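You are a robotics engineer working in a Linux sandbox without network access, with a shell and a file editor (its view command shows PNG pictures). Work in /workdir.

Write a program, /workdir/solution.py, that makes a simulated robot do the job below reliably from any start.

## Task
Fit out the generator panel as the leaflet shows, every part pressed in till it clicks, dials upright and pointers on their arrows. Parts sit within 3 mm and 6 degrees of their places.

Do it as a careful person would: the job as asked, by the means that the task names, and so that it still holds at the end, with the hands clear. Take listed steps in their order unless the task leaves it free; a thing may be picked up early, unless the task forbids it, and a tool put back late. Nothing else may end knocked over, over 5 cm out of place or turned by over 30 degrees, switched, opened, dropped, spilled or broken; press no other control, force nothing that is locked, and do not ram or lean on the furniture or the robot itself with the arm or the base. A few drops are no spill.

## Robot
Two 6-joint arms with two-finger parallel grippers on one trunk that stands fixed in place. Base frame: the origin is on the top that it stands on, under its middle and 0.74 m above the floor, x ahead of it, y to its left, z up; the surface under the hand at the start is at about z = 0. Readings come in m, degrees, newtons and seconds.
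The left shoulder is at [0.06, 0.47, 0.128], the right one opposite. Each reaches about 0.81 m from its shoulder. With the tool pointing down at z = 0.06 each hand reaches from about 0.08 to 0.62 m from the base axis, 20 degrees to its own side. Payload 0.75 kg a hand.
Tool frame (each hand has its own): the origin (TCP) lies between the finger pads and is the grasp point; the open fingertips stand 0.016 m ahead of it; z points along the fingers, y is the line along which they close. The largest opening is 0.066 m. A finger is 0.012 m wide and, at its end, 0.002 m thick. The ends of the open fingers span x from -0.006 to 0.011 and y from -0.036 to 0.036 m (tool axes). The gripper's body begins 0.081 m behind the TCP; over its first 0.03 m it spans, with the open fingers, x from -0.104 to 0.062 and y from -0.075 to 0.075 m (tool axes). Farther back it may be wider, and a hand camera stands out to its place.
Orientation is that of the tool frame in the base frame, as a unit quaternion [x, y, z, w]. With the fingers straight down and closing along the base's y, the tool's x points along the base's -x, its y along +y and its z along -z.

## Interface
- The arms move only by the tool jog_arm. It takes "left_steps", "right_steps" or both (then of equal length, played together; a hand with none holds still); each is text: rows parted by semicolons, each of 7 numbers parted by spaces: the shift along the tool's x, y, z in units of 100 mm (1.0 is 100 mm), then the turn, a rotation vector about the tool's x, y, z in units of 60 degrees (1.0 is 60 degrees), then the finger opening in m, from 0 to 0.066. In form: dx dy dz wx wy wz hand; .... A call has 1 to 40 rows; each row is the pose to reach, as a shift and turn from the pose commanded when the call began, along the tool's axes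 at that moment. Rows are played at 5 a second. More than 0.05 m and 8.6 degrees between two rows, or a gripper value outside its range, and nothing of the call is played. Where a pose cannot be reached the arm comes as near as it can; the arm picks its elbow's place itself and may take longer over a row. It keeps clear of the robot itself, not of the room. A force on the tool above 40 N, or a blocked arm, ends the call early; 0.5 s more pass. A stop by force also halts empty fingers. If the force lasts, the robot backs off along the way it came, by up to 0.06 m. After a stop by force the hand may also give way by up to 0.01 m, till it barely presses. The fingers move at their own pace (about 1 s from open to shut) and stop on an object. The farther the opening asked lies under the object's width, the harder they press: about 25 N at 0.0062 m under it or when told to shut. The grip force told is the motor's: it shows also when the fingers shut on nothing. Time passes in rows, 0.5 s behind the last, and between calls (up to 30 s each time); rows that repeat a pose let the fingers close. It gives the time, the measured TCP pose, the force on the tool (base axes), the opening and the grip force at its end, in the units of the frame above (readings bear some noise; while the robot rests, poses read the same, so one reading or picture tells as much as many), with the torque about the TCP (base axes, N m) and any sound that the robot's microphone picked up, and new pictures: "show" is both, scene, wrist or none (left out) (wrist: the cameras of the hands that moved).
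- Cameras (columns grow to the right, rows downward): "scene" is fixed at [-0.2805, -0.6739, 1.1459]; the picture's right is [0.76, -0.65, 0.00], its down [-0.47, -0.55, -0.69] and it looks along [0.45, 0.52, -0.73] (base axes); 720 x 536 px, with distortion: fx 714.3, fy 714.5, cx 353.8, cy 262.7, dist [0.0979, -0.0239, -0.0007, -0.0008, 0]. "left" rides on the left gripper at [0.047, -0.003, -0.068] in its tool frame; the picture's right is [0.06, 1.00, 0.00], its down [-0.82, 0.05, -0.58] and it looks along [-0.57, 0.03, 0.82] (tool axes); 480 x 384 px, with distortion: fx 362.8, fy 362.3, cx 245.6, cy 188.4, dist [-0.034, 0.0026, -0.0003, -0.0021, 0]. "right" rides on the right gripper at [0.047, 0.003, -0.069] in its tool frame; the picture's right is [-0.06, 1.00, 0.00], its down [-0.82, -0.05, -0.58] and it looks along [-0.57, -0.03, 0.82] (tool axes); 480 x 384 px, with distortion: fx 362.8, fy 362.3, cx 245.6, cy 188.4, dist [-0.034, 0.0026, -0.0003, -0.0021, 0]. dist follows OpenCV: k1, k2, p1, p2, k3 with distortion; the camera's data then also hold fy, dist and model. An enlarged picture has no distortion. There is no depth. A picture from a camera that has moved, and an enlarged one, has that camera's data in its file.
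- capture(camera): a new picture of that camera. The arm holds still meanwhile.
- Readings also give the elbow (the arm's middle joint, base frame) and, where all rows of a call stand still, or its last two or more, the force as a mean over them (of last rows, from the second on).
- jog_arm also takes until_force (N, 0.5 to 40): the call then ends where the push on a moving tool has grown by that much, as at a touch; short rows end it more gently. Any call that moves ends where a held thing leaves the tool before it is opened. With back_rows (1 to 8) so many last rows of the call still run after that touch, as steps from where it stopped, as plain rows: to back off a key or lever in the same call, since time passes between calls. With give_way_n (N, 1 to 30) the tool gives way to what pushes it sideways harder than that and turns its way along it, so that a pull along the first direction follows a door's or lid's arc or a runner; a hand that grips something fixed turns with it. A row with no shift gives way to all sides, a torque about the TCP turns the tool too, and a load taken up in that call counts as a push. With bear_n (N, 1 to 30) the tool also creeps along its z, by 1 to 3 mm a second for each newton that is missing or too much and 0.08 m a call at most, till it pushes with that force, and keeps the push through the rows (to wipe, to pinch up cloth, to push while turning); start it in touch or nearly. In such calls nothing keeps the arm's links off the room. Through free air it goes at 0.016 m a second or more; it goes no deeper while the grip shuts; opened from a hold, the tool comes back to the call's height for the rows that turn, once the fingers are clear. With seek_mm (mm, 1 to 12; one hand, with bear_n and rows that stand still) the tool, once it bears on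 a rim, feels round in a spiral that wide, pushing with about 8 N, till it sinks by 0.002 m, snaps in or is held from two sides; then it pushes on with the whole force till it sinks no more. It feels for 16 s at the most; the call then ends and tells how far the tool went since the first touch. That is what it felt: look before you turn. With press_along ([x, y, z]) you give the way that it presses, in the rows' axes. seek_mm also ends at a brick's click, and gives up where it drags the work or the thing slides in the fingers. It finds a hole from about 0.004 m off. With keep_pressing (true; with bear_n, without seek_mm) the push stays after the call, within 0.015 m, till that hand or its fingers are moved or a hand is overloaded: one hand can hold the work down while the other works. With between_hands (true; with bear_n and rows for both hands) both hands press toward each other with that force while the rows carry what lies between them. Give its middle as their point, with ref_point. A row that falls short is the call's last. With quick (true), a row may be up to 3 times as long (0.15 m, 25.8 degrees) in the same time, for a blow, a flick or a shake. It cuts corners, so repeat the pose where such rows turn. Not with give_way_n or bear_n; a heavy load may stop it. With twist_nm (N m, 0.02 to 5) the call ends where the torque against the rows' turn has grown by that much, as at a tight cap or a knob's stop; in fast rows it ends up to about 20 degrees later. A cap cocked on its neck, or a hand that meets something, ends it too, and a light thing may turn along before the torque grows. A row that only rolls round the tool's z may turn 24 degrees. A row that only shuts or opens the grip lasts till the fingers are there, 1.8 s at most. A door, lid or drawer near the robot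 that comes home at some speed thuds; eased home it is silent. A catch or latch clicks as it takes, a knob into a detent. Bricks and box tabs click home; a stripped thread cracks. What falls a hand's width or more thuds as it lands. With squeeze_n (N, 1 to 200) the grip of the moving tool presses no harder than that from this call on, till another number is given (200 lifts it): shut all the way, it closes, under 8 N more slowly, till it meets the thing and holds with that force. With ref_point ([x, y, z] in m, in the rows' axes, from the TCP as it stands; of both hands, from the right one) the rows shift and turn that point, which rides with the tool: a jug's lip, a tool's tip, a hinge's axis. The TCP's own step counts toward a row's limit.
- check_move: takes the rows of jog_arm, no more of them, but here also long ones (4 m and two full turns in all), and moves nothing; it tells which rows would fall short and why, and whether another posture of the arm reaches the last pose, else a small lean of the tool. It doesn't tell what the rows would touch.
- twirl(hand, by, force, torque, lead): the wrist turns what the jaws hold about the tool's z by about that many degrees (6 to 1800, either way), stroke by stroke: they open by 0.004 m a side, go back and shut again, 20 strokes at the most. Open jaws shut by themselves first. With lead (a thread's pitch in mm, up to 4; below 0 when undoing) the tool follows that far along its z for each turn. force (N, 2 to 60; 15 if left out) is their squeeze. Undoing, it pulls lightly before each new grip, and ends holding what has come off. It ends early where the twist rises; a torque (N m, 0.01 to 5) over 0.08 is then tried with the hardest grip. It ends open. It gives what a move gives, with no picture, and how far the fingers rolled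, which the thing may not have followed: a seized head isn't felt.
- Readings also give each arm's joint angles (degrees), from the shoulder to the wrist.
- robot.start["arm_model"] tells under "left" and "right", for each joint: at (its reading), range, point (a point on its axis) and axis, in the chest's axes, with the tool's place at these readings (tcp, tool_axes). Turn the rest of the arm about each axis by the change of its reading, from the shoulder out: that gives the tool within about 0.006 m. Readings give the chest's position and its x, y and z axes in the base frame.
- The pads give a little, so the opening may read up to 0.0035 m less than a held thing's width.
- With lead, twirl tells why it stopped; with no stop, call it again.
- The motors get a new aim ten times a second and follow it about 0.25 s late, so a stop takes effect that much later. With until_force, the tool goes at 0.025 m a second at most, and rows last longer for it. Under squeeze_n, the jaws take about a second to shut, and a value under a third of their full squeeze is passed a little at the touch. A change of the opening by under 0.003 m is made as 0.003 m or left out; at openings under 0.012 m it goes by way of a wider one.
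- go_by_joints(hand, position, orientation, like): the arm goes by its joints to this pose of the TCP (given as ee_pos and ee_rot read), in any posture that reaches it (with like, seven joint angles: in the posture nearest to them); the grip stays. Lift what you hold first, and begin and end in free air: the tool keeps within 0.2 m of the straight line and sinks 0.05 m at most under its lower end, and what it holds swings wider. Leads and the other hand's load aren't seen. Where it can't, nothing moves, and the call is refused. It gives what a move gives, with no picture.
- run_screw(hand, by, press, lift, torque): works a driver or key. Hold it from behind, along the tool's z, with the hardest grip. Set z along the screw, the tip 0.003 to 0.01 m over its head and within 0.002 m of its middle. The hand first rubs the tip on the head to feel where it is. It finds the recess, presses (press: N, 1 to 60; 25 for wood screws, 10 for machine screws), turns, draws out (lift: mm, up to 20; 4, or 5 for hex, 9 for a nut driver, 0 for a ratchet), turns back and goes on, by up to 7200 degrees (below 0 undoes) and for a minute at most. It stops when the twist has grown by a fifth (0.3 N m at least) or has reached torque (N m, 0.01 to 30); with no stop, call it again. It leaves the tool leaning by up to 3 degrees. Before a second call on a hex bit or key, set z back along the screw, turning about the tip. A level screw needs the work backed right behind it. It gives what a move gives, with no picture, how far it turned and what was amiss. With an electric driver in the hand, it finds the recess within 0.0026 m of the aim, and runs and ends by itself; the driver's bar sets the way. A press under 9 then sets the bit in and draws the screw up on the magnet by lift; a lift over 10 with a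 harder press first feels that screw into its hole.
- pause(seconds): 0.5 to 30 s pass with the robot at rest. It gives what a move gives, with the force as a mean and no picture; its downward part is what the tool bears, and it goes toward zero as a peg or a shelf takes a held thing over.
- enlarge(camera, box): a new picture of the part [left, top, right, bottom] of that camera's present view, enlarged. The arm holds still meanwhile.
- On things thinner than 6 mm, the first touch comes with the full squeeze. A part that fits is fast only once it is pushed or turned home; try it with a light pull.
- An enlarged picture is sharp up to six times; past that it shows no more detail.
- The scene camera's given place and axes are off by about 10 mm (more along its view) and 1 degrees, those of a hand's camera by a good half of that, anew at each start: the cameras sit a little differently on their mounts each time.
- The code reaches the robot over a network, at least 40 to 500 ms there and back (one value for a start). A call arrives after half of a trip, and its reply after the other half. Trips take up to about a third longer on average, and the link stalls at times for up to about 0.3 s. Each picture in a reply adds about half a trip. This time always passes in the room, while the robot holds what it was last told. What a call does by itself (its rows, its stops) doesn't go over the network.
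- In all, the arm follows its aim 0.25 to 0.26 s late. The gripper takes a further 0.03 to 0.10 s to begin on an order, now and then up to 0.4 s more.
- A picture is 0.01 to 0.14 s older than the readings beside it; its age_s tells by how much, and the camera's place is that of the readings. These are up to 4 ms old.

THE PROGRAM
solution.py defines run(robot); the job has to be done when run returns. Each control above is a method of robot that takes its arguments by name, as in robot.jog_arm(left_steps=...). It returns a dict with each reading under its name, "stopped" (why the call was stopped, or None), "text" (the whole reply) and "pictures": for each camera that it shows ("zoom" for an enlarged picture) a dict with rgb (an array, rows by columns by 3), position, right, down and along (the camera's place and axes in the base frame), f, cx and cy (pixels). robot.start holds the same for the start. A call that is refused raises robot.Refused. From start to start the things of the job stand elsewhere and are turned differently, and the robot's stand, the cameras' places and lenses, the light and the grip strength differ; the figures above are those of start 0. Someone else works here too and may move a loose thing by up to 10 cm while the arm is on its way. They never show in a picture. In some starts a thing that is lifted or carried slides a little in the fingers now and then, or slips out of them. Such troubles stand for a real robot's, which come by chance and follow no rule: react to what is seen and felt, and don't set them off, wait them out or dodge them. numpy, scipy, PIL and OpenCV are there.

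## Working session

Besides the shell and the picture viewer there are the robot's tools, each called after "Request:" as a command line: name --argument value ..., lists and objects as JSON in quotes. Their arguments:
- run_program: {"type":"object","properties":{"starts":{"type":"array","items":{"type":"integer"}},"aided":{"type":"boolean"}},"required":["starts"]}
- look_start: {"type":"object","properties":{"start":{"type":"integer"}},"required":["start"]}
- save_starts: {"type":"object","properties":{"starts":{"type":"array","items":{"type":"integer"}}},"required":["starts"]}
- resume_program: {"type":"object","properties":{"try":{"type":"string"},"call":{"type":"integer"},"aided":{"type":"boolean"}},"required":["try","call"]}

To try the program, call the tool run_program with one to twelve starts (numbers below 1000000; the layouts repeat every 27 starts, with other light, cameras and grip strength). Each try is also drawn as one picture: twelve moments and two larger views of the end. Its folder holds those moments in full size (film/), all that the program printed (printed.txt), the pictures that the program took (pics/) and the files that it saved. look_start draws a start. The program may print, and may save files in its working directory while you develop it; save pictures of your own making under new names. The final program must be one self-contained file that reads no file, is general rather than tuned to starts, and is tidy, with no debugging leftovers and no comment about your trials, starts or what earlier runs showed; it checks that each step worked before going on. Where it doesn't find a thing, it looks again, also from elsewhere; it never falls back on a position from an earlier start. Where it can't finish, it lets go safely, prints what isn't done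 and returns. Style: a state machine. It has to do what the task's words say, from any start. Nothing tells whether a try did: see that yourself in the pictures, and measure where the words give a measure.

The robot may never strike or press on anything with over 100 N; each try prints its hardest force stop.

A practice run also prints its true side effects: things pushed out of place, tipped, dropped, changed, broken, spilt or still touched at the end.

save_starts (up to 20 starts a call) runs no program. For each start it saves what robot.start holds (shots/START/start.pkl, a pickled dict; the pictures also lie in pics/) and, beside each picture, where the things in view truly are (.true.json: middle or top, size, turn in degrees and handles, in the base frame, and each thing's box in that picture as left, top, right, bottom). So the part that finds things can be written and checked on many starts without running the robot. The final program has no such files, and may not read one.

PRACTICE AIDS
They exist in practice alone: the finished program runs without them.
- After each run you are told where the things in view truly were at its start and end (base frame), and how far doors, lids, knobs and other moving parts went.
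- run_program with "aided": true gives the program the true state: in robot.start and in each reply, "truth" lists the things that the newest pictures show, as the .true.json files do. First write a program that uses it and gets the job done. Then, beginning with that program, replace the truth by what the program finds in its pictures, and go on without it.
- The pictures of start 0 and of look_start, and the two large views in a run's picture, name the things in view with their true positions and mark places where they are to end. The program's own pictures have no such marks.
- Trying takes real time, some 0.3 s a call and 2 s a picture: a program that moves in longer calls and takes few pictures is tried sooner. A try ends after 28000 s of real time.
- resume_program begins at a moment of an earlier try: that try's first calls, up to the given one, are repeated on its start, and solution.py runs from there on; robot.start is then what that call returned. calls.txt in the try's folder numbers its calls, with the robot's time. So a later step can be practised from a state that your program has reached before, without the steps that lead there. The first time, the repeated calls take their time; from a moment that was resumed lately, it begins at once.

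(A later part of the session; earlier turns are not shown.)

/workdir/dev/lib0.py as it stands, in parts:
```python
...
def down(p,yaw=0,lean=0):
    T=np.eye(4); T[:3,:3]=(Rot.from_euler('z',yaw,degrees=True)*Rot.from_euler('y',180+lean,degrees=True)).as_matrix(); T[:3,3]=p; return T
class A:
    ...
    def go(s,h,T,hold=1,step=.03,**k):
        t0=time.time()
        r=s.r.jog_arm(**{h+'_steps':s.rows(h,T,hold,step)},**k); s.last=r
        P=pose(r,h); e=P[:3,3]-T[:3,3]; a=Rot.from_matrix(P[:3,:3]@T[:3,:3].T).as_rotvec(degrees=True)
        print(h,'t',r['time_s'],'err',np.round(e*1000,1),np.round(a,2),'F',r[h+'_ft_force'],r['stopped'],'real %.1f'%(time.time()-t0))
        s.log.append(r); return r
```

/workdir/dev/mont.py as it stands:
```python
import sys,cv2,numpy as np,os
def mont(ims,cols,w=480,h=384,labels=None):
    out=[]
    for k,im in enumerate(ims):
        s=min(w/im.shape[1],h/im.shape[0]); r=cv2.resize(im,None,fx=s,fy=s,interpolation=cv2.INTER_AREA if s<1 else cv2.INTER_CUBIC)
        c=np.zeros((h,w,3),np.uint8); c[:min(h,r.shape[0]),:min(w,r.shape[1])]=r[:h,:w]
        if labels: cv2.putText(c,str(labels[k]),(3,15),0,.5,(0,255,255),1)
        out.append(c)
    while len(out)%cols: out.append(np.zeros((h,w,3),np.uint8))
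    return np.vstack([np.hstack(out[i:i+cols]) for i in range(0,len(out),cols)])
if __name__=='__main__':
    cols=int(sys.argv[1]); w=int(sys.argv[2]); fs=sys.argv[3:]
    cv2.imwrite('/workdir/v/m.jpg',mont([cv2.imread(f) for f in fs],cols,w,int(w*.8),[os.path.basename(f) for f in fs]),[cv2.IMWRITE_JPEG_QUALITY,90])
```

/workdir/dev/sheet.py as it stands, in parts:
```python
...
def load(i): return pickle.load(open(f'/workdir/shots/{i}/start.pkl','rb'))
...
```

View /workdir/v/m.jpg

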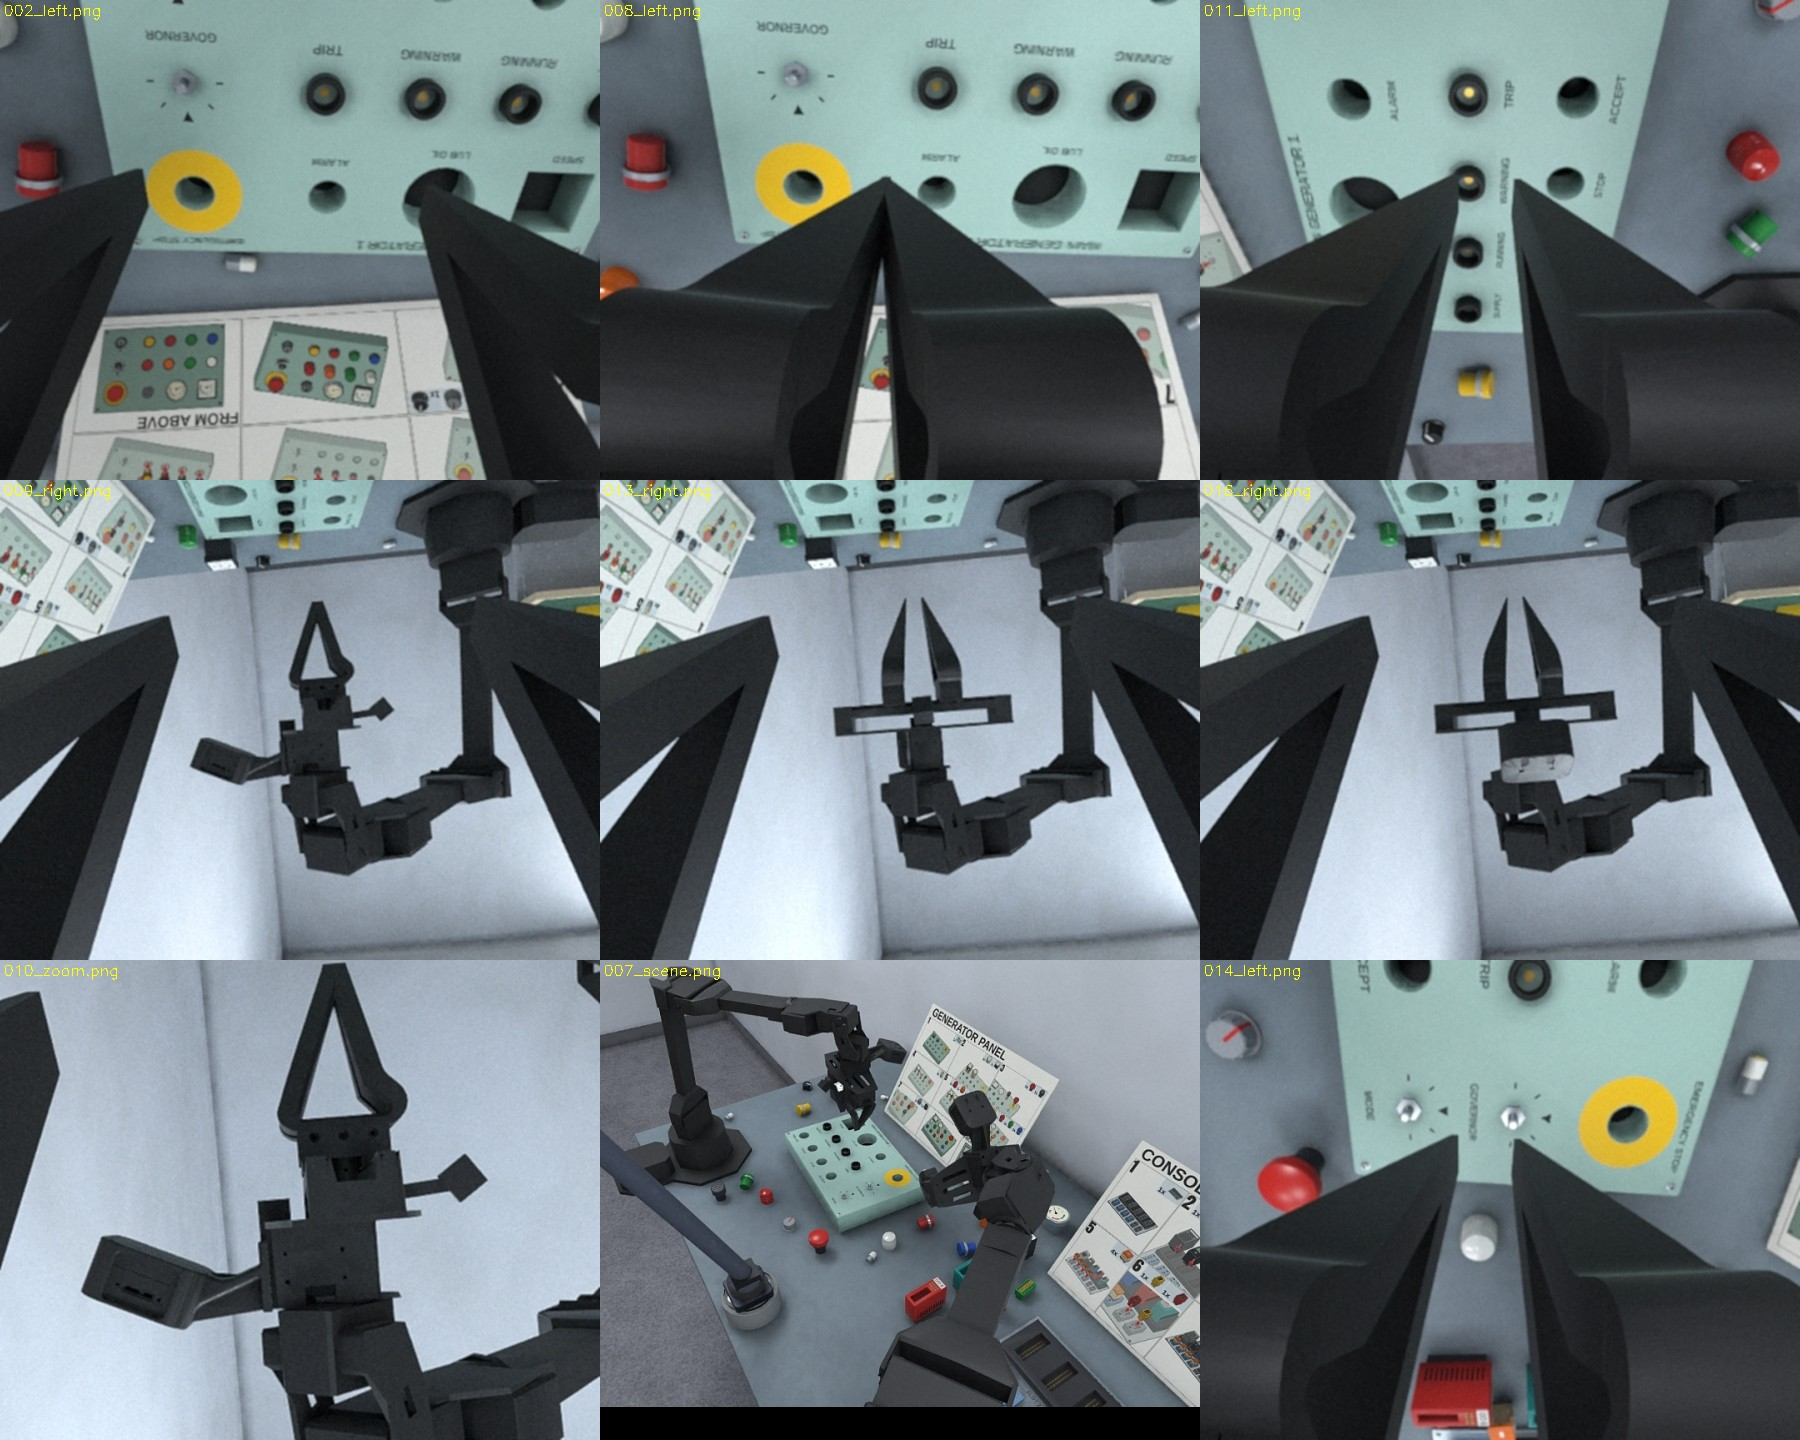

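```bash
cd /workdir; cat dev/lib0.py > solution.py; cat >> solution.py <<'E'
def run(robot):
    a=A(robot); rng=np.random.default_rng(1)
    pc=np.array(robot.start['truth'][0]['centre']); data=[]
    def snap(h):
        z=robot.enlarge(camera=h,box=[0,0,480,384])
        data.append((h,{k:v for k,v in a.last.items() if k!='pictures'},z['pictures']['zoom']))
    for h,o,s in (('left','right',1),('right','left',-1)):
        a.go(o,down([.30,-.35*s,.30]))
        sh=np.array([.06,.47*s])
        for i in range(14):
            yaw=rng.uniform(-110,110)-40*s if i%2 else rng.uniform(-40,40)-50*s; lean=rng.uniform(-25,35) if i%3 else 0
            z=rng.uniform(.14,.26)
            tgt=pc[:2]+rng.uniform(-.04,.04,2)
            T=down([0,0,z],yaw,lean); look=T[:3,:3]@[-.57,0,.82]
            p=tgt-look[:2]/-look[2]*(z-.05)*.8
            d=p-sh; n=np.linalg.norm(d); p=sh+d*min(1,.5/n); p[0]=min(p[0],.38); p[0]=max(p[0],.2)
            T[:2,3]=p
            a.go(h,T); snap(h)
        p=sh+(pc[:2]-sh)*min(1,.48/np.linalg.norm(pc[:2]-sh))
        T=down([*p,.13],-50*s,0); a.go(h,T); snap(h)
        for d in ([0,0,-.02],[.003,0,0],[.003,0,0],[-.003,0,0],[-.003,0,0],[0,.003,0],[0,.003,0],[0,-.003,0],[0,-.003,0],[0,0,.003],[0,0,.003],[0,0,-.003],[0,0,-.003]):
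            T[:3,3]+=d; a.go(h,T); snap(h)
    pickle.dump(data,open('data.pkl','wb'))
E
```

```text
(no output)
```

Request:
run_program --starts '[3,4,14,10]' --aided true

```text
start 3: the program ran to its end; ended at 146 s after 114 calls; force stops 0; side effects: none; picture: runs/006_start3/film.png
truly, at the start (base frame, m): generator panel middle [0.32, 0.11, 0.033], turned -90.0 degrees; square speed meter middle [0.553, 0.396, 0.02], turned -63.0 degrees; round oil gauge middle [0.6, -0.208, 0.02], turned 121.0 degrees; alarm buzzer middle [0.262, 0.424, 0.017], turned -90.0 degrees; red mushroom button middle [0.365, -0.105, 0.024], turned 70.0 degrees; panel bulb middle [0.131, 0.265, 0.007], turned 169.0 degrees; panel bulb middle [0.299, -0.203, 0.007], turned -51.0 degrees; panel bulb middle [0.202, 0.352, 0.007], turned 116.0 degrees; panel bulb middle [0.458, 0.055, 0.007], turned -91.0 degrees; white lamp lens middle [0.124, 0.048, 0.014], turned -135.0 degrees; green lamp lens middle [0.552, 0.47, 0.014], turned -111.0 degrees; orange lamp lens middle [0.464, -0.109, 0.014], turned -79.0 degrees; red lamp lens middle [0.358, 0.462, 0.014], turned -156.0 degrees; blue push button middle [0.144, -0.021, 0.013], turned 100.0 degrees; green push button middle [0.265, 0.339, 0.013], turned 37.0 degrees; red push button middle [0.029, -0.134, 0.013], turned -12.0 degrees
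truly, at the end (base frame, m): generator panel middle [0.32, 0.11, 0.033], turned -90.0 degrees; square speed meter middle [0.553, 0.396, 0.02], turned -63.0 degrees; round oil gauge middle [0.6, -0.208, 0.02], turned 121.0 degrees; alarm buzzer middle [0.262, 0.424, 0.017], turned -90.0 degrees; red mushroom button middle [0.365, -0.105, 0.024], turned 70.0 degrees; panel bulb middle [0.131, 0.265, 0.007], turned 169.0 degrees; panel bulb middle [0.202, 0.352, 0.007], turned 116.0 degrees; panel bulb middle [0.458, 0.055, 0.007], turned -91.0 degrees; white lamp lens middle [0.124, 0.048, 0.014], turned -135.0 degrees; green lamp lens middle [0.552, 0.47, 0.014], turned -111.0 degrees; orange lamp lens middle [0.464, -0.109, 0.014], turned -79.0 degrees; red lamp lens middle [0.358, 0.462, 0.014], turned -156.0 degrees; blue push button middle [0.144, -0.021, 0.013], turned 100.0 degrees; green push button middle [0.265, 0.339, 0.013], turned 37.0 degrees; red push button middle [0.029, -0.134, 0.013], turned -12.0 degrees; yellow push button middle [0.112, 0.333, 0.013], turned -66.0 degrees
ne real 2.5
right t 79.5 err [-0.8 -2.6  0.3] [-0.45 -0.49 -0.03] F [-6.3, -16.6, -5.7] None real 3.7
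right t 84.2 err [-1.5  2.1 -0.5] [-0.03 -0.04  0.06] F [-14.5, -13.3, -7.1] None real 3.2
right t 88.2 err [  3.3   1.7 -10.2] [-0.98  0.37  0.21] F [4.7, 10.9, 0.5] None real 2.3
right t 91.8 err [-3.4 -2.  11.2] [ 1.07 -0.17  0.  ] F [-10.1, -17.3, -10.4] None real 2.7
right t 96.3 err [1.4 0.2 0.2] [ 0.25 -0.23  0.26] F [-9.6, -14.4, -3.6] None real 2.4
right t 98.7 err [  1.6   2.8 -15.8] [-1.88  0.6   0.02] F [4.9, 19.9, 5.8] None real 1.4
right t 100.6 err [-1.2  1.4  0.2] [-0.11 -0.01 -0.14] F [5.8, 20.1, 4.7] None real 1.1
right t 103.8 err [-0.  -2.  -1.5] [ 0.24  0.11 -0.32] F [-0.9, -1.2, -7.4] None real 1.8
right t 105.6 err [ 6.  -7.9 11.9] [ 7.13 -2.3  -3.86] F [-3.8, -10.2, -4.1] None real 1.2
right t 110.0 err [-1.  -0.6 -0.3] [-0.11  0.03  0.58] F [-1.1, -6.0, -1.9] None real 2.6
right t 112.7 err [  0.5   4.4 -10.9] [-1.51  2.1  -8.24] F [5.8, 23.8, 8.7] None real 1.6
right t 114.6 err [-1.3 -0.1  1.6] [-0.16 -0.39  0.44] F [0.5, 2.8, -2.9] None real 0.9
right t 118.1 err [ 0.6 -1.7  1.3] [ 0.48  0.68 -0.16] F [-2.7, -7.6, -7.6] None real 1.8
right t 121.0 err [19.  -7.8 14.1] [-3.04  3.07 15.49] F [4.2, 15.7, 4.0] None real 1.4
right t 123.2 err [-0.7  2.3 13.3] [ 1.92 -0.87 -0.1 ] F [1.1, 3.5, 4.0] None real 1.1
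right t 125.0 err [-1.2 -0.6  2.1] [-0.05  0.1  -0.1 ] F [1.3, 3.3, 3.9] None real 0.9
right t 126.7 err [-0.5 -2.  -1. ] [-0.3   0.11 -0.1 ] F [-1.8, -3.5, 2.4] None real 0.8
right t 128.3 err [-1.3 -1.2 -2.7] [-0.35  0.21  0.31] F [-6.6, -13.5, -1.7] None real 0.9
right t 130.0 err [ 2.4 -0.  -0.6] [-0.2   0.16  0.05] F [-4.2, -9.1, -1.7] None real 0.8
right t 131.6 err [ 2.3  1.3 -0.7] [-0.2   0.16  0.05] F [3.8, 6.0, 3.0] None real 0.8
right t 133.3 err [-0.6 -0.4 -3.7] [-0.1  -0.05  0.05] F [4.3, 8.8, 2.8] None real 1.1
right t 134.9 err [-0.9 -2.   0.4] [ 0.05 -0.1  -0.31] F [-3.5, -9.9, -3.6] None real 0.7
right t 136.5 err [-1.   1.4  0.7] [0.1  0.05 0.05] F [-2.5, -2.9, -1.1] None real 0.7
right t 138.2 err [ 0.6  1.8 -3.1] [-0.05  0.1   0.16] F [4.3, 10.9, 2.5] None real 0.7
right t 140.0 err [ 0.6 -0.7 -5.9] [-0.71  0.17 -0.1 ] F [3.4, 9.7, -1.9] None real 0.8
right t 141.9 err [-0.2 -1.8 -3.5] [-0.76  0.28 -0.1 ] F [3.5, 8.7, -2.6] None real 0.8
right t 143.5 err [ 0.4 -0.4  1.4] [-0.26  0.01 -0.1 ] F [2.0, 4.1, -2.4] None real 0.8
right t 145.1 err [0.9 2.2 1.2] [ 0.87 -0.23  0.05] F [7.7, 16.0, 1.6] None real 0.8

start 4: the program ran to its end; ended at 150 s after 114 calls; force stops 0; side effects: none; picture: runs/006_start4/film.png
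truly, at the start (base frame, m): generator panel middle [0.32, 0.11, 0.033], turned -90.0 degrees; square speed meter middle [0.524, 0.391, 0.02], turned -73.0 degrees; round oil gauge middle [0.434, -0.139, 0.02], turned -47.0 degrees; alarm buzzer middle [0.389, 0.34, 0.017], turned 52.0 degrees; red mushroom button middle [0.177, -0.13, 0.024], turned 102.0 degrees; panel bulb middle [0.31, 0.32, 0.007], turned -161.0 degrees; panel bulb middle [0.478, 0.04, 0.007], turned 143.0 degrees; panel bulb middle [0.142, 0.233, 0.007], turned 70.0 degrees; panel bulb middle [0.5, -0.231, 0.007], turned -167.0 degrees; white lamp lens middle [0.304, -0.196, 0.014], turned -70.0 degrees; green lamp lens middle [0.305, 0.417, 0.014], turned -30.0 degrees; orange lamp lens middle [0.508, -0.182, 0.014], turned -25.0 degrees; red lamp lens middle [0.233, 0.487, 0.014], turned -77.0 degrees; blue push button middle [0.1, 0.07, 0.013], turned -172.0 degrees; green push button middle [0.472, 0.299, 0.013], turned -94.0 degrees; red push button middle [0.351, -0.125, 0.013], turned -132.0 degrees
truly, at the end (base frame, m): generator panel middle [0.32, 0.11, 0.033], turned -90.0 degrees; square speed meter middle [0.524, 0.391, 0.02], turned -73.0 degrees; round oil gauge middle [0.434, -0.139, 0.02], turned -47.0 degrees; alarm buzzer middle [0.389, 0.34, 0.017], turned 52.0 degrees; red mushroom button middle [0.177, -0.13, 0.024], turned 102.0 degrees; panel bulb middle [0.31, 0.32, 0.007], turned -161.0 degrees; panel bulb middle [0.478, 0.04, 0.007], turned 143.0 degrees; panel bulb middle [0.142, 0.233, 0.007], turned 70.0 degrees; panel bulb middle [0.5, -0.231, 0.007], turned -167.0 degrees; green lamp lens middle [0.305, 0.417, 0.014], turned -30.0 degrees; orange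 lamp lens middle [0.508, -0.182, 0.014], turned -25.0 degrees; red lamp lens middle [0.233, 0.487, 0.014], turned -77.0 degrees; blue push button middle [0.1, 0.07, 0.013], turned -172.0 degrees; green push button middle [0.472, 0.299, 0.013], turned -94.0 degrees; red push button middle [0.351, -0.125, 0.013], turned -132.0 degrees; yellow push button middle [0.21, 0.36, 0.013], turned -144.0 degrees
 None real 2.7
right t 82.5 err [ 0.8 -2.4 -0.9] [-0.38 -0.35 -0.25] F [-5.1, -14.7, -2.7] None real 3.4
right t 87.3 err [-1.6  3.3  2.2] [0.43 0.16 0.25] F [-14.2, -13.7, -7.4] None real 2.7
right t 91.4 err [  2.7   1.3 -12.2] [-1.57  0.18  0.32] F [5.0, 13.3, 3.1] None real 2.8
right t 95.2 err [-3.9 -2.  11.7] [ 1.68 -0.49 -0.35] F [-9.8, -16.8, -10.5] None real 2.1
right t 99.0 err [10.5  8.7 16.8] [10.36 -5.22 25.47] F [-7.0, -6.7, -14.0] None real 2.0
right t 101.9 err [-1.1 -8.4 -9.5] [-5.24  2.53  0.57] F [6.1, 24.1, 7.3] None real 1.6
right t 103.8 err [-0.4  0.8 -0.3] [-0.01  0.11 -0.37] F [6.6, 19.7, 4.6] None real 0.9
right t 107.0 err [-1.7 -1.2  3.7] [ 0.46 -0.02 -0.  ] F [-3.1, -5.0, -6.5] None real 2.4
right t 109.1 err [ 9.7 -1.8  7.6] [ 8.37 -3.04 -3.56] F [-6.4, -14.6, -12.3] None real 1.4
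right t 113.6 err [ -2.2  -3.7 -16.9] [-3.63  1.57  0.22] F [2.5, 8.3, -0.2] None real 2.7
right t 116.2 err [-1.1  2.4  4.6] [ -0.65   2.58 -11.04] F [6.2, 23.3, 9.3] None real 1.5
right t 118.1 err [-1.6  0.1  3. ] [ 0.31 -0.45  0.08] F [2.5, 12.1, 3.7] None real 0.9
right t 121.7 err [-1.9 -1.9  6.9] [0.98 0.05 0.32] F [-6.3, -12.7, -8.5] None real 2.3
right t 124.8 err [19.2 -7.   8.3] [-3.79  3.28 14.18] F [4.7, 16.5, 3.0] None real 1.7
right t 127.3 err [-2.   1.7  8.7] [ 1.37 -0.5   0.21] F [2.8, 5.7, 1.8] None real 1.3
right t 129.0 err [-0.5 -0.1  6. ] [ 0.71 -0.17  0.16] F [-0.3, 1.8, 5.4] None real 0.9
right t 130.7 err [-0.3 -1.6 -2.9] [-0.4   0.32 -0.1 ] F [-5.5, -10.5, -1.2] None real 0.8
right t 132.5 err [-0.5 -0.8 -0.5] [-0.2   0.16 -0.2 ] F [-5.4, -9.7, -1.3] None real 0.9
right t 134.2 err [ 2.8 -0.7 -0.4] [-0.15  0.06 -0.1 ] F [-1.5, -5.8, 0.9] None real 0.7
right t 136.0 err [ 0.5  1.4 -3. ] [-0.1  -0.05  0.31] F [3.6, 8.1, 2.6] None real 0.8
right t 137.7 err [-0.5 -2.2 -3.6] [-0.46  0.17 -0.1 ] F [-1.9, -7.7, -5.0] None real 0.8
right t 139.5 err [0.5 0.1 5.5] [ 0.51 -0.27 -0.1 ] F [-4.8, -11.8, -3.3] None real 0.8
right t 141.1 err [-0.1  2.4  3.8] [ 0.41 -0.06 -0.1 ] F [1.1, 2.4, 3.7] None real 0.8
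right t 142.9 err [-1.8 -0.4 -6.8] [-0.71  0.17  0.31] F [3.8, 7.6, 1.5] None real 0.8
right t 144.7 err [-0.1 -1.6 -8.2] [-0.91  0.33  0.05] F [1.3, 2.7, -3.3] None real 1.3
right t 146.4 err [ 0.5 -0.1 -4.8] [-0.61  0.22  0.05] F [1.1, -0.6, -6.5] None real 0.9
right t 148.2 err [1.1 1.2 3.1] [ 0.2  -0.16  0.05] F [5.0, 12.0, -0.2] None real 0.7
right t 149.8 err [0.3 0.4 1.8] [ 0.26 -0.01 -0.2 ] F [6.5, 13.7, 0.7] None real 0.9

start 14: the program ran to its end; ended at 114 s after 114 calls; force stops 0; side effects: none; picture: runs/006_start14/film.png
truly, at the start (base frame, m): generator panel middle [0.32, 0.11, 0.033], turned -90.0 degrees; square speed meter middle [0.436, 0.347, 0.02], turned 133.0 degrees; round oil gauge middle [0.28, -0.212, 0.02], turned 165.0 degrees; alarm buzzer middle [0.293, 0.351, 0.017], turned -171.0 degrees; red mushroom button middle [0.42, -0.145, 0.024], turned 39.0 degrees; panel bulb middle [0.47, 0.27, 0.007], turned 105.0 degrees; panel bulb middle [0.186, 0.027, 0.007], turned -163.0 degrees; panel bulb middle [0.257, 0.399, 0.007], turned -40.0 degrees; panel bulb middle [0.549, -0.185, 0.007], turned 16.0 degrees; white lamp lens middle [0.61, -0.179, 0.014], turned -173.0 degrees; green lamp lens middle [0.458, 0.489, 0.014], turned -60.0 degrees; orange lamp lens middle [0.27, -0.139, 0.014], turned -90.0 degrees; red lamp lens middle [0.516, 0.397, 0.014], turned 158.0 degrees; blue push button middle [0.148, -0.136, 0.013], turned 17.0 degrees; green push button middle [0.111, 0.115, 0.013], turned -85.0 degrees; red push button middle [0.495, -0.171, 0.013], turned -154.0 degrees
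truly, at the end (base frame, m): generator panel middle [0.32, 0.11, 0.033], turned -90.0 degrees; square speed meter middle [0.436, 0.347, 0.02], turned 133.0 degrees; alarm buzzer middle [0.293, 0.351, 0.017], turned -171.0 degrees; red mushroom button middle [0.42, -0.145, 0.024], turned 39.0 degrees; panel bulb middle [0.47, 0.27, 0.007], turned 105.0 degrees; panel bulb middle [0.186, 0.027, 0.007], turned -163.0 degrees; panel bulb middle [0.257, 0.399, 0.007], turned -40.0 degrees; panel bulb middle [0.549, -0.185, 0.007], turned 16.0 degrees; white lamp lens middle [0.61, -0.179, 0.014], turned -173.0 degrees; green lamp lens middle [0.458, 0.489, 0.014], turned -60.0 degrees; orange lamp lens middle [0.27, -0.139, 0.014], turned -90.0 degrees; blue push button middle [0.148, -0.136, 0.013], turned 17.0 degrees; green push button middle [0.111, 0.115, 0.013], turned -85.0 degrees; red push button middle [0.495, -0.171, 0.013], turned -154.0 degrees; yellow push button middle [0.164, 0.175, 0.013], turned -91.0 degrees; black pointer knob middle [0.462, 0.042, 0.009], turned -66.0 degrees
 [1.0, -1.6, -5.8] None real 2.2
right t 63.3 err [-1.6 -5.7  6. ] [ 0.   -0.83 -0.39] F [-5.6, -16.5, -5.5] None real 2.7
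right t 67.4 err [ 1.4  3.6 -3.8] [0.   0.07 0.07] F [-15.4, -13.5, -7.5] None real 2.9
right t 70.9 err [ 4.7  1.9 -8.7] [-1.27  0.7   0.7 ] F [5.3, 12.7, 2.9] None real 2.8
right t 74.0 err [-5.5 -1.9 10.3] [ 1.37 -0.59 -0.35] F [-10.2, -16.3, -9.3] None real 2.3
right t 77.8 err [ 0.5 -0.3 -0.2] [-0.11 -0.06  0.45] F [-9.0, -13.6, -3.0] None real 2.5
right t 79.7 err [  3.8   0.6 -16.9] [-2.48  0.99 -0.35] F [3.2, 12.2, 0.4] None real 1.7
right t 81.0 err [-1.6  3.5  2.8] [ 0.42 -0.77 -0.14] F [6.2, 21.0, 4.6] None real 1.2
right t 83.7 err [ 0.8 -2.6  2.4] [ 0.77  0.34 -0.15] F [-2.5, -5.1, -6.5] None real 2.4
right t 85.0 err [ 5.1 -6.7  7.9] [ 6.61 -1.8  -3.42] F [-3.1, -8.4, -2.0] None real 0.9
right t 88.9 err [  1.7   1.6 -11.8] [-1.45  0.35  0.33] F [1.6, 6.0, 0.6] None real 2.4
right t 90.8 err [-0.3  3.2 -0.4] [ -0.81   2.33 -10.14] F [5.7, 23.3, 8.4] None real 1.4
right t 92.0 err [-1.7  1.1  2. ] [ 0.42 -0.44  0.33] F [4.3, 21.5, 6.4] None real 0.8
right t 94.9 err [-0.9 -1.8  3.1] [0.36 0.29 0.23] F [-2.6, -6.2, -6.9] None real 1.6
right t 97.4 err [17.7 -8.5 13.7] [-3.31  3.06 14.97] F [3.4, 10.7, 3.6] None real 1.5
right t 99.1 err [-0.   3.  11.3] [ 2.14 -0.52 -0.05] F [0.6, 4.7, 2.4] None real 0.9
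right t 100.4 err [-0.8 -1.6  5.5] [-0.2   0.16  0.05] F [-0.8, 2.9, 4.4] None real 0.8
right t 101.5 err [-0.3  0.3 -2.5] [0.1  0.05 0.05] F [0.4, 2.8, 4.6] None real 0.6
right t 102.5 err [-0.8 -0.8 -2.4] [-0.2   0.16  0.05] F [-7.4, -13.7, -3.1] None real 0.5
right t 103.6 err [ 2.3 -0.5 -1.5] [-0.31 -0.15 -0.46] F [-4.0, -10.3, -2.0] None real 0.7
right t 104.7 err [ 1.1  1.5 -1.4] [-0.26 -0.25  0.05] F [1.0, -1.0, 0.6] None real 0.6
right t 105.8 err [-0.6 -1.8 -0.5] [-0.4   0.32 -0.1 ] F [-4.7, -11.7, -4.5] None real 0.9
right t 106.9 err [ 0.4 -2.2  2.1] [0.21 0.1  0.16] F [-5.7, -11.5, -2.1] None real 0.6
right t 108.0 err [0.9 2.1 2. ] [ 0.56 -0.12  0.16] F [0.5, 0.2, 2.4] None real 0.5
right t 109.0 err [-0.9  0.9 -5.1] [-0.4   0.32  0.16] F [3.5, 8.2, 3.7] None real 0.6
right t 110.1 err [-0.8 -1.3 -7.9] [-0.86  0.23 -0.1 ] F [3.7, 8.9, -0.1] None real 0.6
right t 111.2 err [-0.6 -0.9 -6.8] [-0.91  0.33 -0.2 ] F [0.4, 0.4, -7.2] None real 0.6
right t 112.3 err [-0.1  0.3  1. ] [-0.21 -0.1  -0.2 ] F [2.8, 7.5, -2.9] None real 0.6
right t 113.4 err [0.4 1.8 2.3] [ 0.55 -0.37  0.31] F [7.6, 15.2, 1.9] None real 0.7

start 10: the program ran to its end; ended at 133 s after 114 calls; force stops 0; side effects: none; picture: runs/006_start10/film.png
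truly, at the start (base frame, m): generator panel middle [0.261, 0.108, 0.033], turned -92.0 degrees; square speed meter middle [0.426, 0.427, 0.02], turned -121.0 degrees; round oil gauge middle [0.448, -0.161, 0.02], turned -77.0 degrees; alarm buzzer middle [0.572, 0.411, 0.017], turned 128.0 degrees; red mushroom button middle [0.242, -0.146, 0.024], turned 119.0 degrees; panel bulb middle [0.305, 0.427, 0.007], turned 166.0 degrees; panel bulb middle [0.287, -0.23, 0.007], turned -120.0 degrees; panel bulb middle [0.155, 0.299, 0.007], turned 167.0 degrees; panel bulb middle [0.222, -0.208, 0.007], turned 16.0 degrees; white lamp lens middle [0.152, -0.093, 0.014], turned 168.0 degrees; green lamp lens middle [0.269, 0.474, 0.014], turned -63.0 degrees; orange lamp lens middle [0.01, -0.17, 0.014], turned 174.0 degrees; red lamp lens middle [0.035, 0.211, 0.014], turned -59.0 degrees; blue push button middle [0.311, -0.116, 0.013], turned -15.0 degrees; green push button middle [0.413, 0.13, 0.013], turned -38.0 degrees; yellow push button middle [0.39, 0.338, 0.013], turned 15.0 degrees
truly, at the end (base frame, m): generator panel middle [0.261, 0.108, 0.033], turned -92.0 degrees; square speed meter middle [0.426, 0.427, 0.02], turned -121.0 degrees; round oil gauge middle [0.448, -0.161, 0.02], turned -77.0 degrees; alarm buzzer middle [0.572, 0.411, 0.017], turned 128.0 degrees; red mushroom button middle [0.242, -0.146, 0.024], turned 119.0 degrees; panel bulb middle [0.305, 0.427, 0.007], turned 166.0 degrees; panel bulb middle [0.155, 0.299, 0.007], turned 167.0 degrees; panel bulb middle [0.222, -0.208, 0.007], turned 16.0 degrees; white lamp lens middle [0.152, -0.093, 0.014], turned 168.0 degrees; green lamp lens middle [0.269, 0.474, 0.014], turned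 -63.0 degrees; orange lamp lens middle [0.01, -0.17, 0.014], turned 174.0 degrees; red lamp lens middle [0.035, 0.211, 0.014], turned -59.0 degrees; blue push button middle [0.311, -0.116, 0.013], turned -15.0 degrees; green push button middle [0.413, 0.13, 0.013], turned -38.0 degrees; red push button middle [0.505, -0.27, 0.013], turned 61.0 degrees; yellow push button middle [0.39, 0.338, 0.013], turned 15.0 degrees
 real 2.7
right t 74.2 err [ 1.2 -1.5 -2.3] [-0.49 -0.38 -0.28] F [-4.4, -17.2, -4.9] None real 3.4
right t 78.7 err [-1.9  2.1 -0.8] [0.03 0.06 0.28] F [-13.1, -14.2, -7.0] None real 3.5
right t 82.6 err [ 1.5  4.  -9.1] [-0.88  0.18  0.19] F [3.6, 11.3, 0.9] None real 2.5
right t 86.1 err [-2.4 -4.4 10.9] [ 1.02 -0.27 -0.25] F [-7.5, -16.0, -8.7] None real 2.3
right t 90.5 err [  0.9   1.4 -14.9] [-1.33  0.62  0.57] F [10.0, 20.4, 2.9] None real 3.3
right t 93.1 err [-0.3  0.2 -2.9] [-0.75 -0.08 -0.39] F [3.0, 11.1, 0.8] None real 1.6
right t 94.8 err [-0.2  1.9 -0.4] [ 0.25 -0.21  0.09] F [5.7, 21.7, 4.3] None real 1.0
right t 97.9 err [ 0.2 -1.6 -2.7] [-0.34  0.55 -0.32] F [-0.3, -1.4, -5.5] None real 1.9
right t 99.6 err [ 4.6 -7.7 14.2] [ 7.54 -2.24 -3.72] F [-3.2, -11.6, -4.2] None real 0.9
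right t 101.2 err [ 21.5 -27.8  -6.8] [-2.83  4.43 85.64] F [-1.0, -5.1, -0.7] None real 1.1
right t 103.7 err [  2.4   1.6 -14.3] [-2.62  1.82  4.06] F [6.6, 24.7, 9.2] None real 1.6
right t 105.4 err [-1.7 -3.6 14.1] [ 1.41 -1.02  0.44] F [-5.5, -19.5, -9.7] None real 1.1
right t 108.7 err [ 0.2  1.6 -9.2] [-1.04  0.93 -0.41] F [-3.2, -5.5, -6.0] None real 1.7
right t 111.2 err [10.6 -6.9 12.7] [-5.2   5.7  23.01] F [5.2, 20.2, 4.2] None real 1.4
right t 113.0 err [0.3 1.3 5.4] [ 0.91 -0.59 -0.1 ] F [4.0, 14.1, 2.7] None real 0.9
right t 114.5 err [-0.7 -0.2 12.1] [ 1.07 -0.13 -0.2 ] F [1.2, 5.0, 4.2] None real 0.7
right t 116.0 err [-0.5 -0.9  1.5] [ 0.2  -0.16  0.31] F [-1.9, -4.2, 2.8] None real 0.8
right t 117.4 err [ 0.3 -2.  -1.8] [-0.15  0.06 -0.2 ] F [-4.9, -11.0, -1.0] None real 0.8
right t 118.9 err [ 1.9 -0.8 -1.1] [-0.1  -0.05 -0.1 ] F [-4.3, -15.6, -2.8] None real 0.8
right t 120.4 err [ 0.5  0.8 -1.2] [-0.1  -0.05 -0.1 ] F [-2.0, -4.6, -0.7] None real 0.8
right t 121.9 err [-1.2 -0.9  0.9] [-0.15  0.06  0.05] F [-4.6, -14.5, -3.3] None real 0.8
right t 123.4 err [-0.6 -1.2 -0.7] [0.1  0.05 0.31] F [-4.1, -14.7, -1.6] None real 0.7
right t 124.8 err [-0.5  2.1 -0.7] [0.1  0.05 0.31] F [0.9, -0.8, 2.6] None real 0.7
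right t 126.3 err [-0.6  3.1 -2.8] [-0.35  0.21  0.05] F [2.7, 7.8, 1.5] None real 0.8
right t 127.8 err [ -1.5  -1.1 -11. ] [-1.27  0.55 -0.1 ] F [5.5, 16.9, 1.1] None real 0.9
right t 129.3 err [-0.2 -2.2 -2.4] [-0.26  0.01 -0.2 ] F [0.9, 3.8, -5.5] None real 1.0
right t 130.7 err [ 0.5 -1.   2.6] [ 0.05 -0.1  -0.2 ] F [-0.1, -2.7, -5.7] None real 0.9
right t 132.2 err [1.2 0.6 6.3] [ 0.51 -0.27 -0.2 ] F [1.6, 2.1, -0.9] None real 0.8
```

```bash
cd /workdir; ls -lt --time-style=full-iso runs/*/data.pkl; df -h /workdir | tail -1
```

```text
-rw-r--r-- 1 agent agent 31220571 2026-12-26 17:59:34.813816333 +0000 runs/006_start4/data.pkl
-rw-r--r-- 1 agent agent 31220362 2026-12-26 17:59:24.513815899 +0000 runs/006_start3/data.pkl
-rw-r--r-- 1 agent agent 31221010 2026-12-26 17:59:24.097815881 +0000 runs/006_start10/data.pkl
-rw-r--r-- 1 agent agent 31220215 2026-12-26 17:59:06.901815156 +0000 runs/006_start14/data.pkl
/dev/vda        252G  1.7G   80G   2% /
```

```bash
cd /workdir; python3 -c "
import pickle,cv2,sys
sys.path.insert(0,'dev')
from mont import mont
d=pickle.load(open('runs/006_start3/data.pkl','rb'))
print({k:(v if k!='rgb' else v.shape) for k,v in d[0][2].items()})
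cv2.imwrite('v/m.jpg',mont([x[2]['rgb'][:,:,::-1] for x in d[:16]],4,440,352,list(range(16))))
"
```

```text
{'position': array([0.1825, 0.2668, 0.3216]), 'right': array([0.7102, 0.7039, 0.0106]), 'down': array([ 0.5741, -0.5877,  0.5701]), 'along': array([ 0.4075, -0.3988, -0.8215]), 'f': 352.6, 'cx': 244.3, 'cy': 188.1, 'age_s': 0.024, 'rgb': (384, 480, 3)}
```

View /workdir/v/m.jpg

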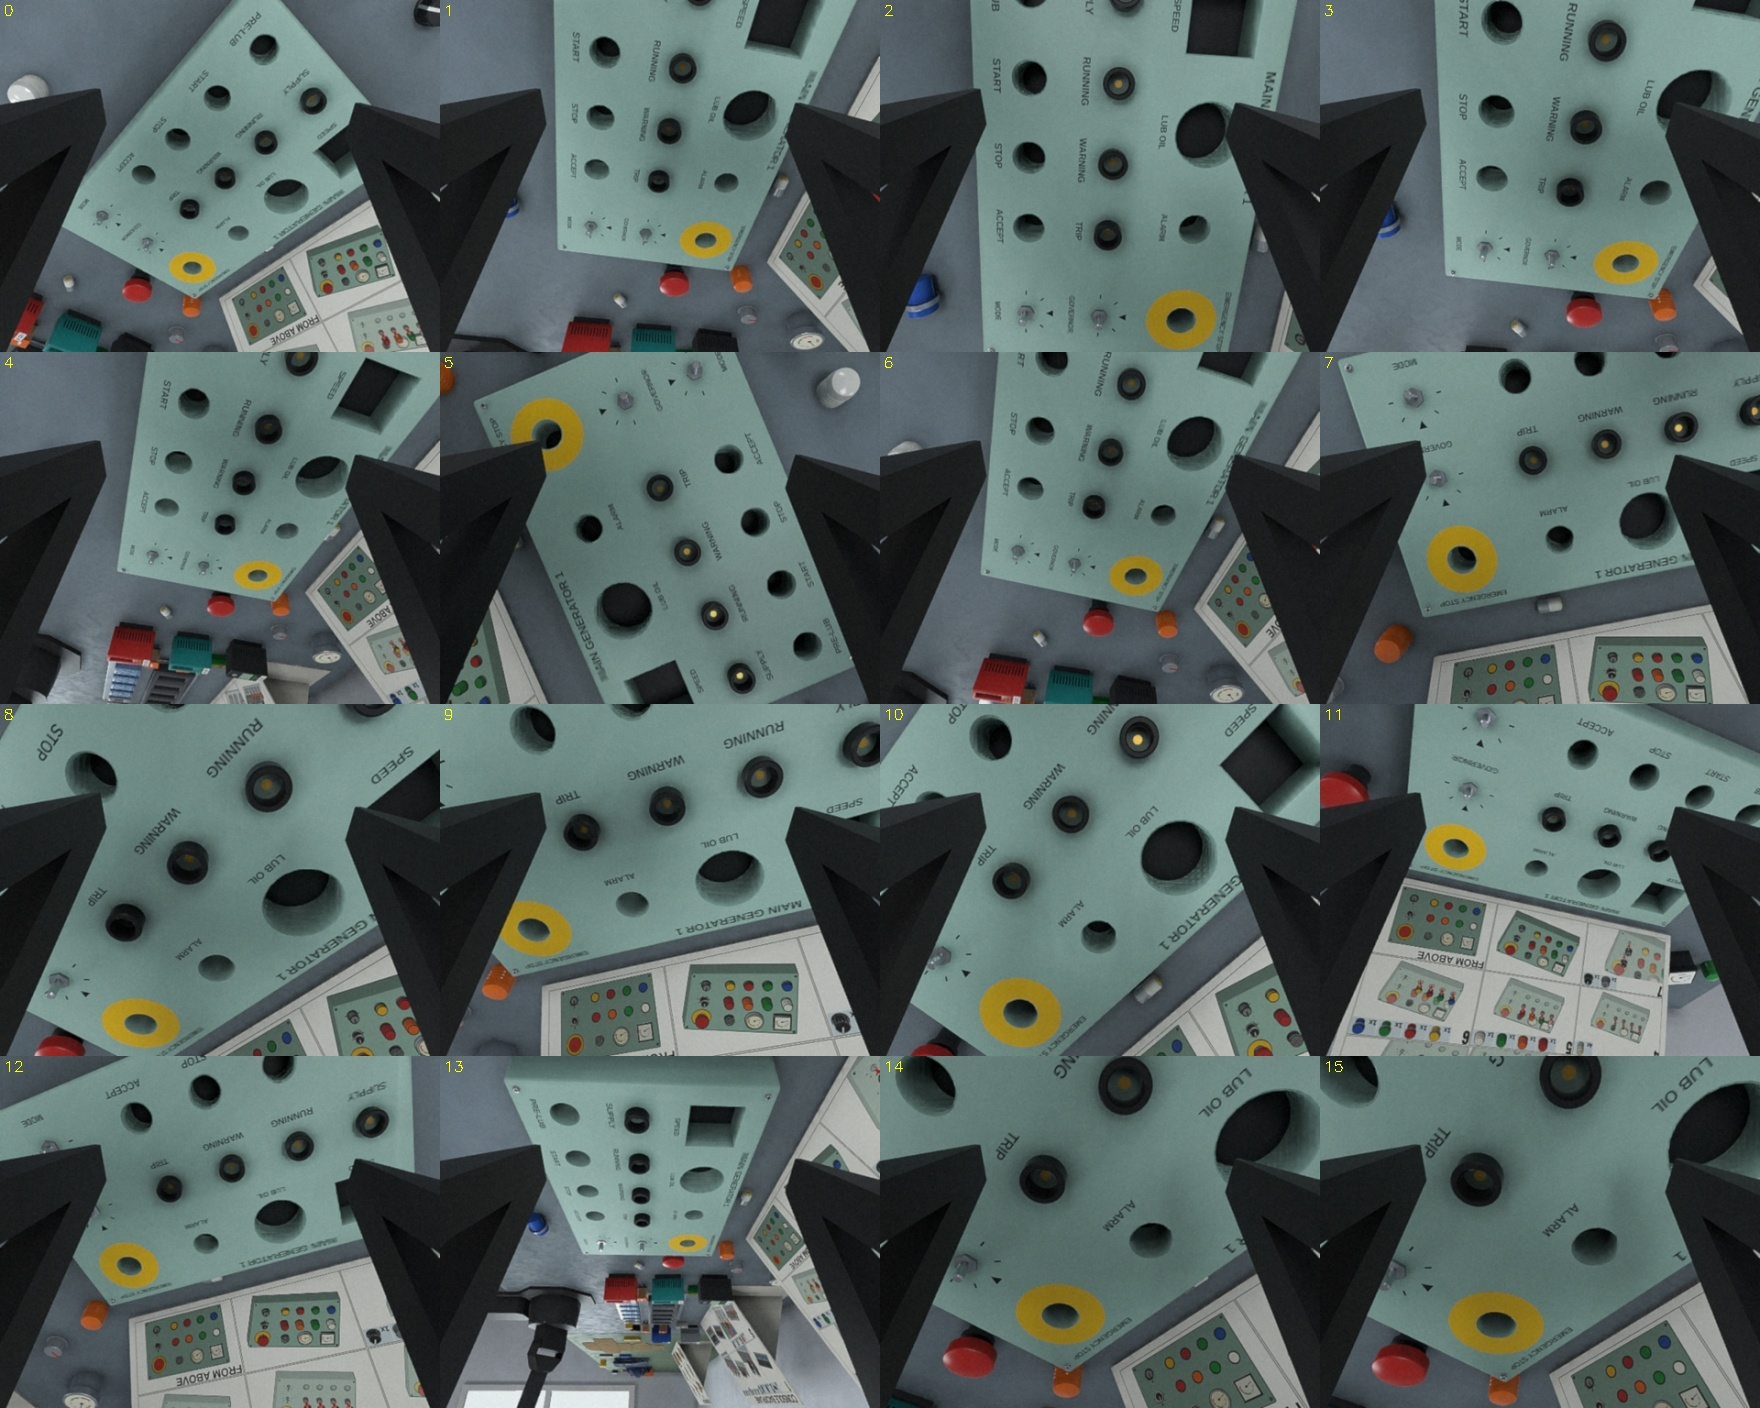

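```bash
cd /workdir; cat > dev/rect.py <<'E'
import cv2,numpy as np,json
im=cv2.imread('runs/004_start2/pics/011_zoom.png')
src=np.float32([[160.5,508],[195.5,17],[517.5,30],[496.5,520]])  # (-X,+Y),(+X,+Y),(+X,-Y),(-X,-Y)
S=4
dst=np.float32([[40,40],[40+320*S,40],[40+320*S,40+210*S],[40,40+210*S]])
o=cv2.warpPerspective(im,cv2.getPerspectiveTransform(src,dst),(320*S+80,210*S+80),flags=cv2.INTER_CUBIC)
for x in range(-160,161,20):
    cv2.putText(o,str(x),(40+(x+160)*S-12,20),0,.4,(0,255,255)); 
    for y in range(-100,101,20): cv2.circle(o,(40+(x+160)*S,40+(105-y)*S),1,(0,0,255),-1)
for y in range(-100,101,20): cv2.putText(o,str(y),(2,44+(105-y)*S),0,.4,(0,255,255))
cv2.imwrite('v/m.jpg',o)
E
python3 dev/rect.py
```

```text
(no output)
```

View /workdir/v/m.jpg

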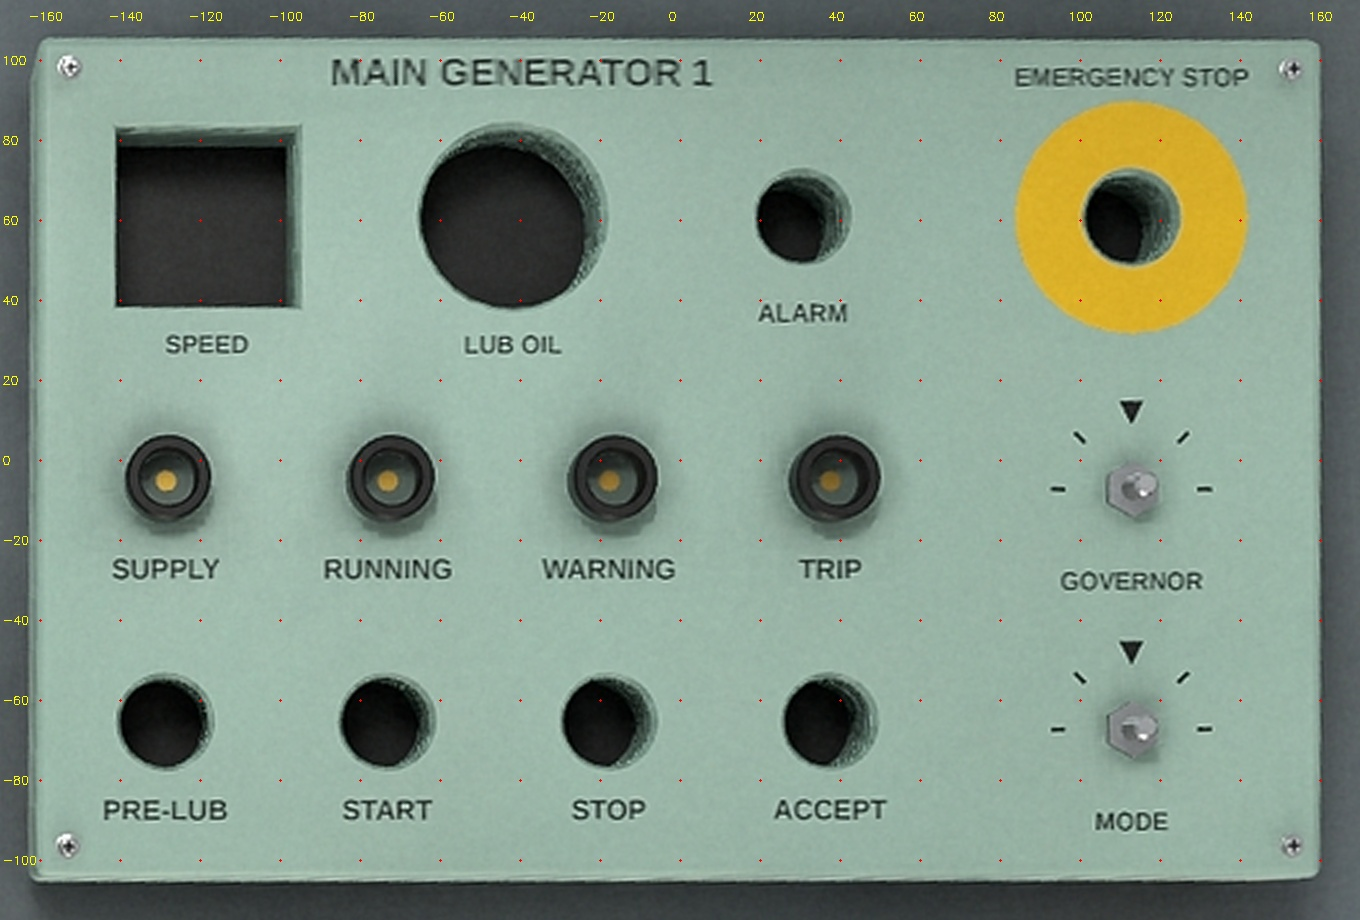

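```bash
cd /workdir; cat dev/lib0.py > solution.py; cat >> solution.py <<'E'
import cv2
def proj(c,P):
    d=np.array(P)-c['position']; p=np.array([[d@c['right'],d@c['down'],d@c['along']]])
    K=np.array([[c['f'],0,c['cx']],[0,c['fy'],c['cy']],[0,0,1]])
    return cv2.projectPoints(p,np.zeros(3),np.zeros(3),K,np.array(c['dist']))[0].ravel()
def run(robot):
    import io,contextlib
    a=A(robot); c=robot.start['pictures']['scene']; data=[]
    with contextlib.redirect_stdout(io.StringIO()):
        a.go('left',down([.25,.62,.35],30)); a.go('right',down([.3,-.6,.35]))
    tr=robot.start['truth']
    P=tr[0]; ya=np.radians(P['yaw']); R=np.array([[np.cos(ya),-np.sin(ya)],[np.sin(ya),np.cos(ya)]])
    for x in (-.11,0,.11):
        for y in (-.06,0,.06):
            tr=tr+[dict(name='panel',centre=[*(np.array(P['centre'][:2])+R@[x,y]),.05])]
    for t in tr[1:]:
        u,v=proj(c,t['centre']); 
        try:
            z=robot.enlarge(camera='scene',box=[int(u-56),int(v-42),int(u+56),int(v+42)])
            data.append((t,z['pictures']['zoom']))
        except robot.Refused as e: pass
    pickle.dump(data,open('data.pkl','wb'))
E
```

```text
(no output)
```

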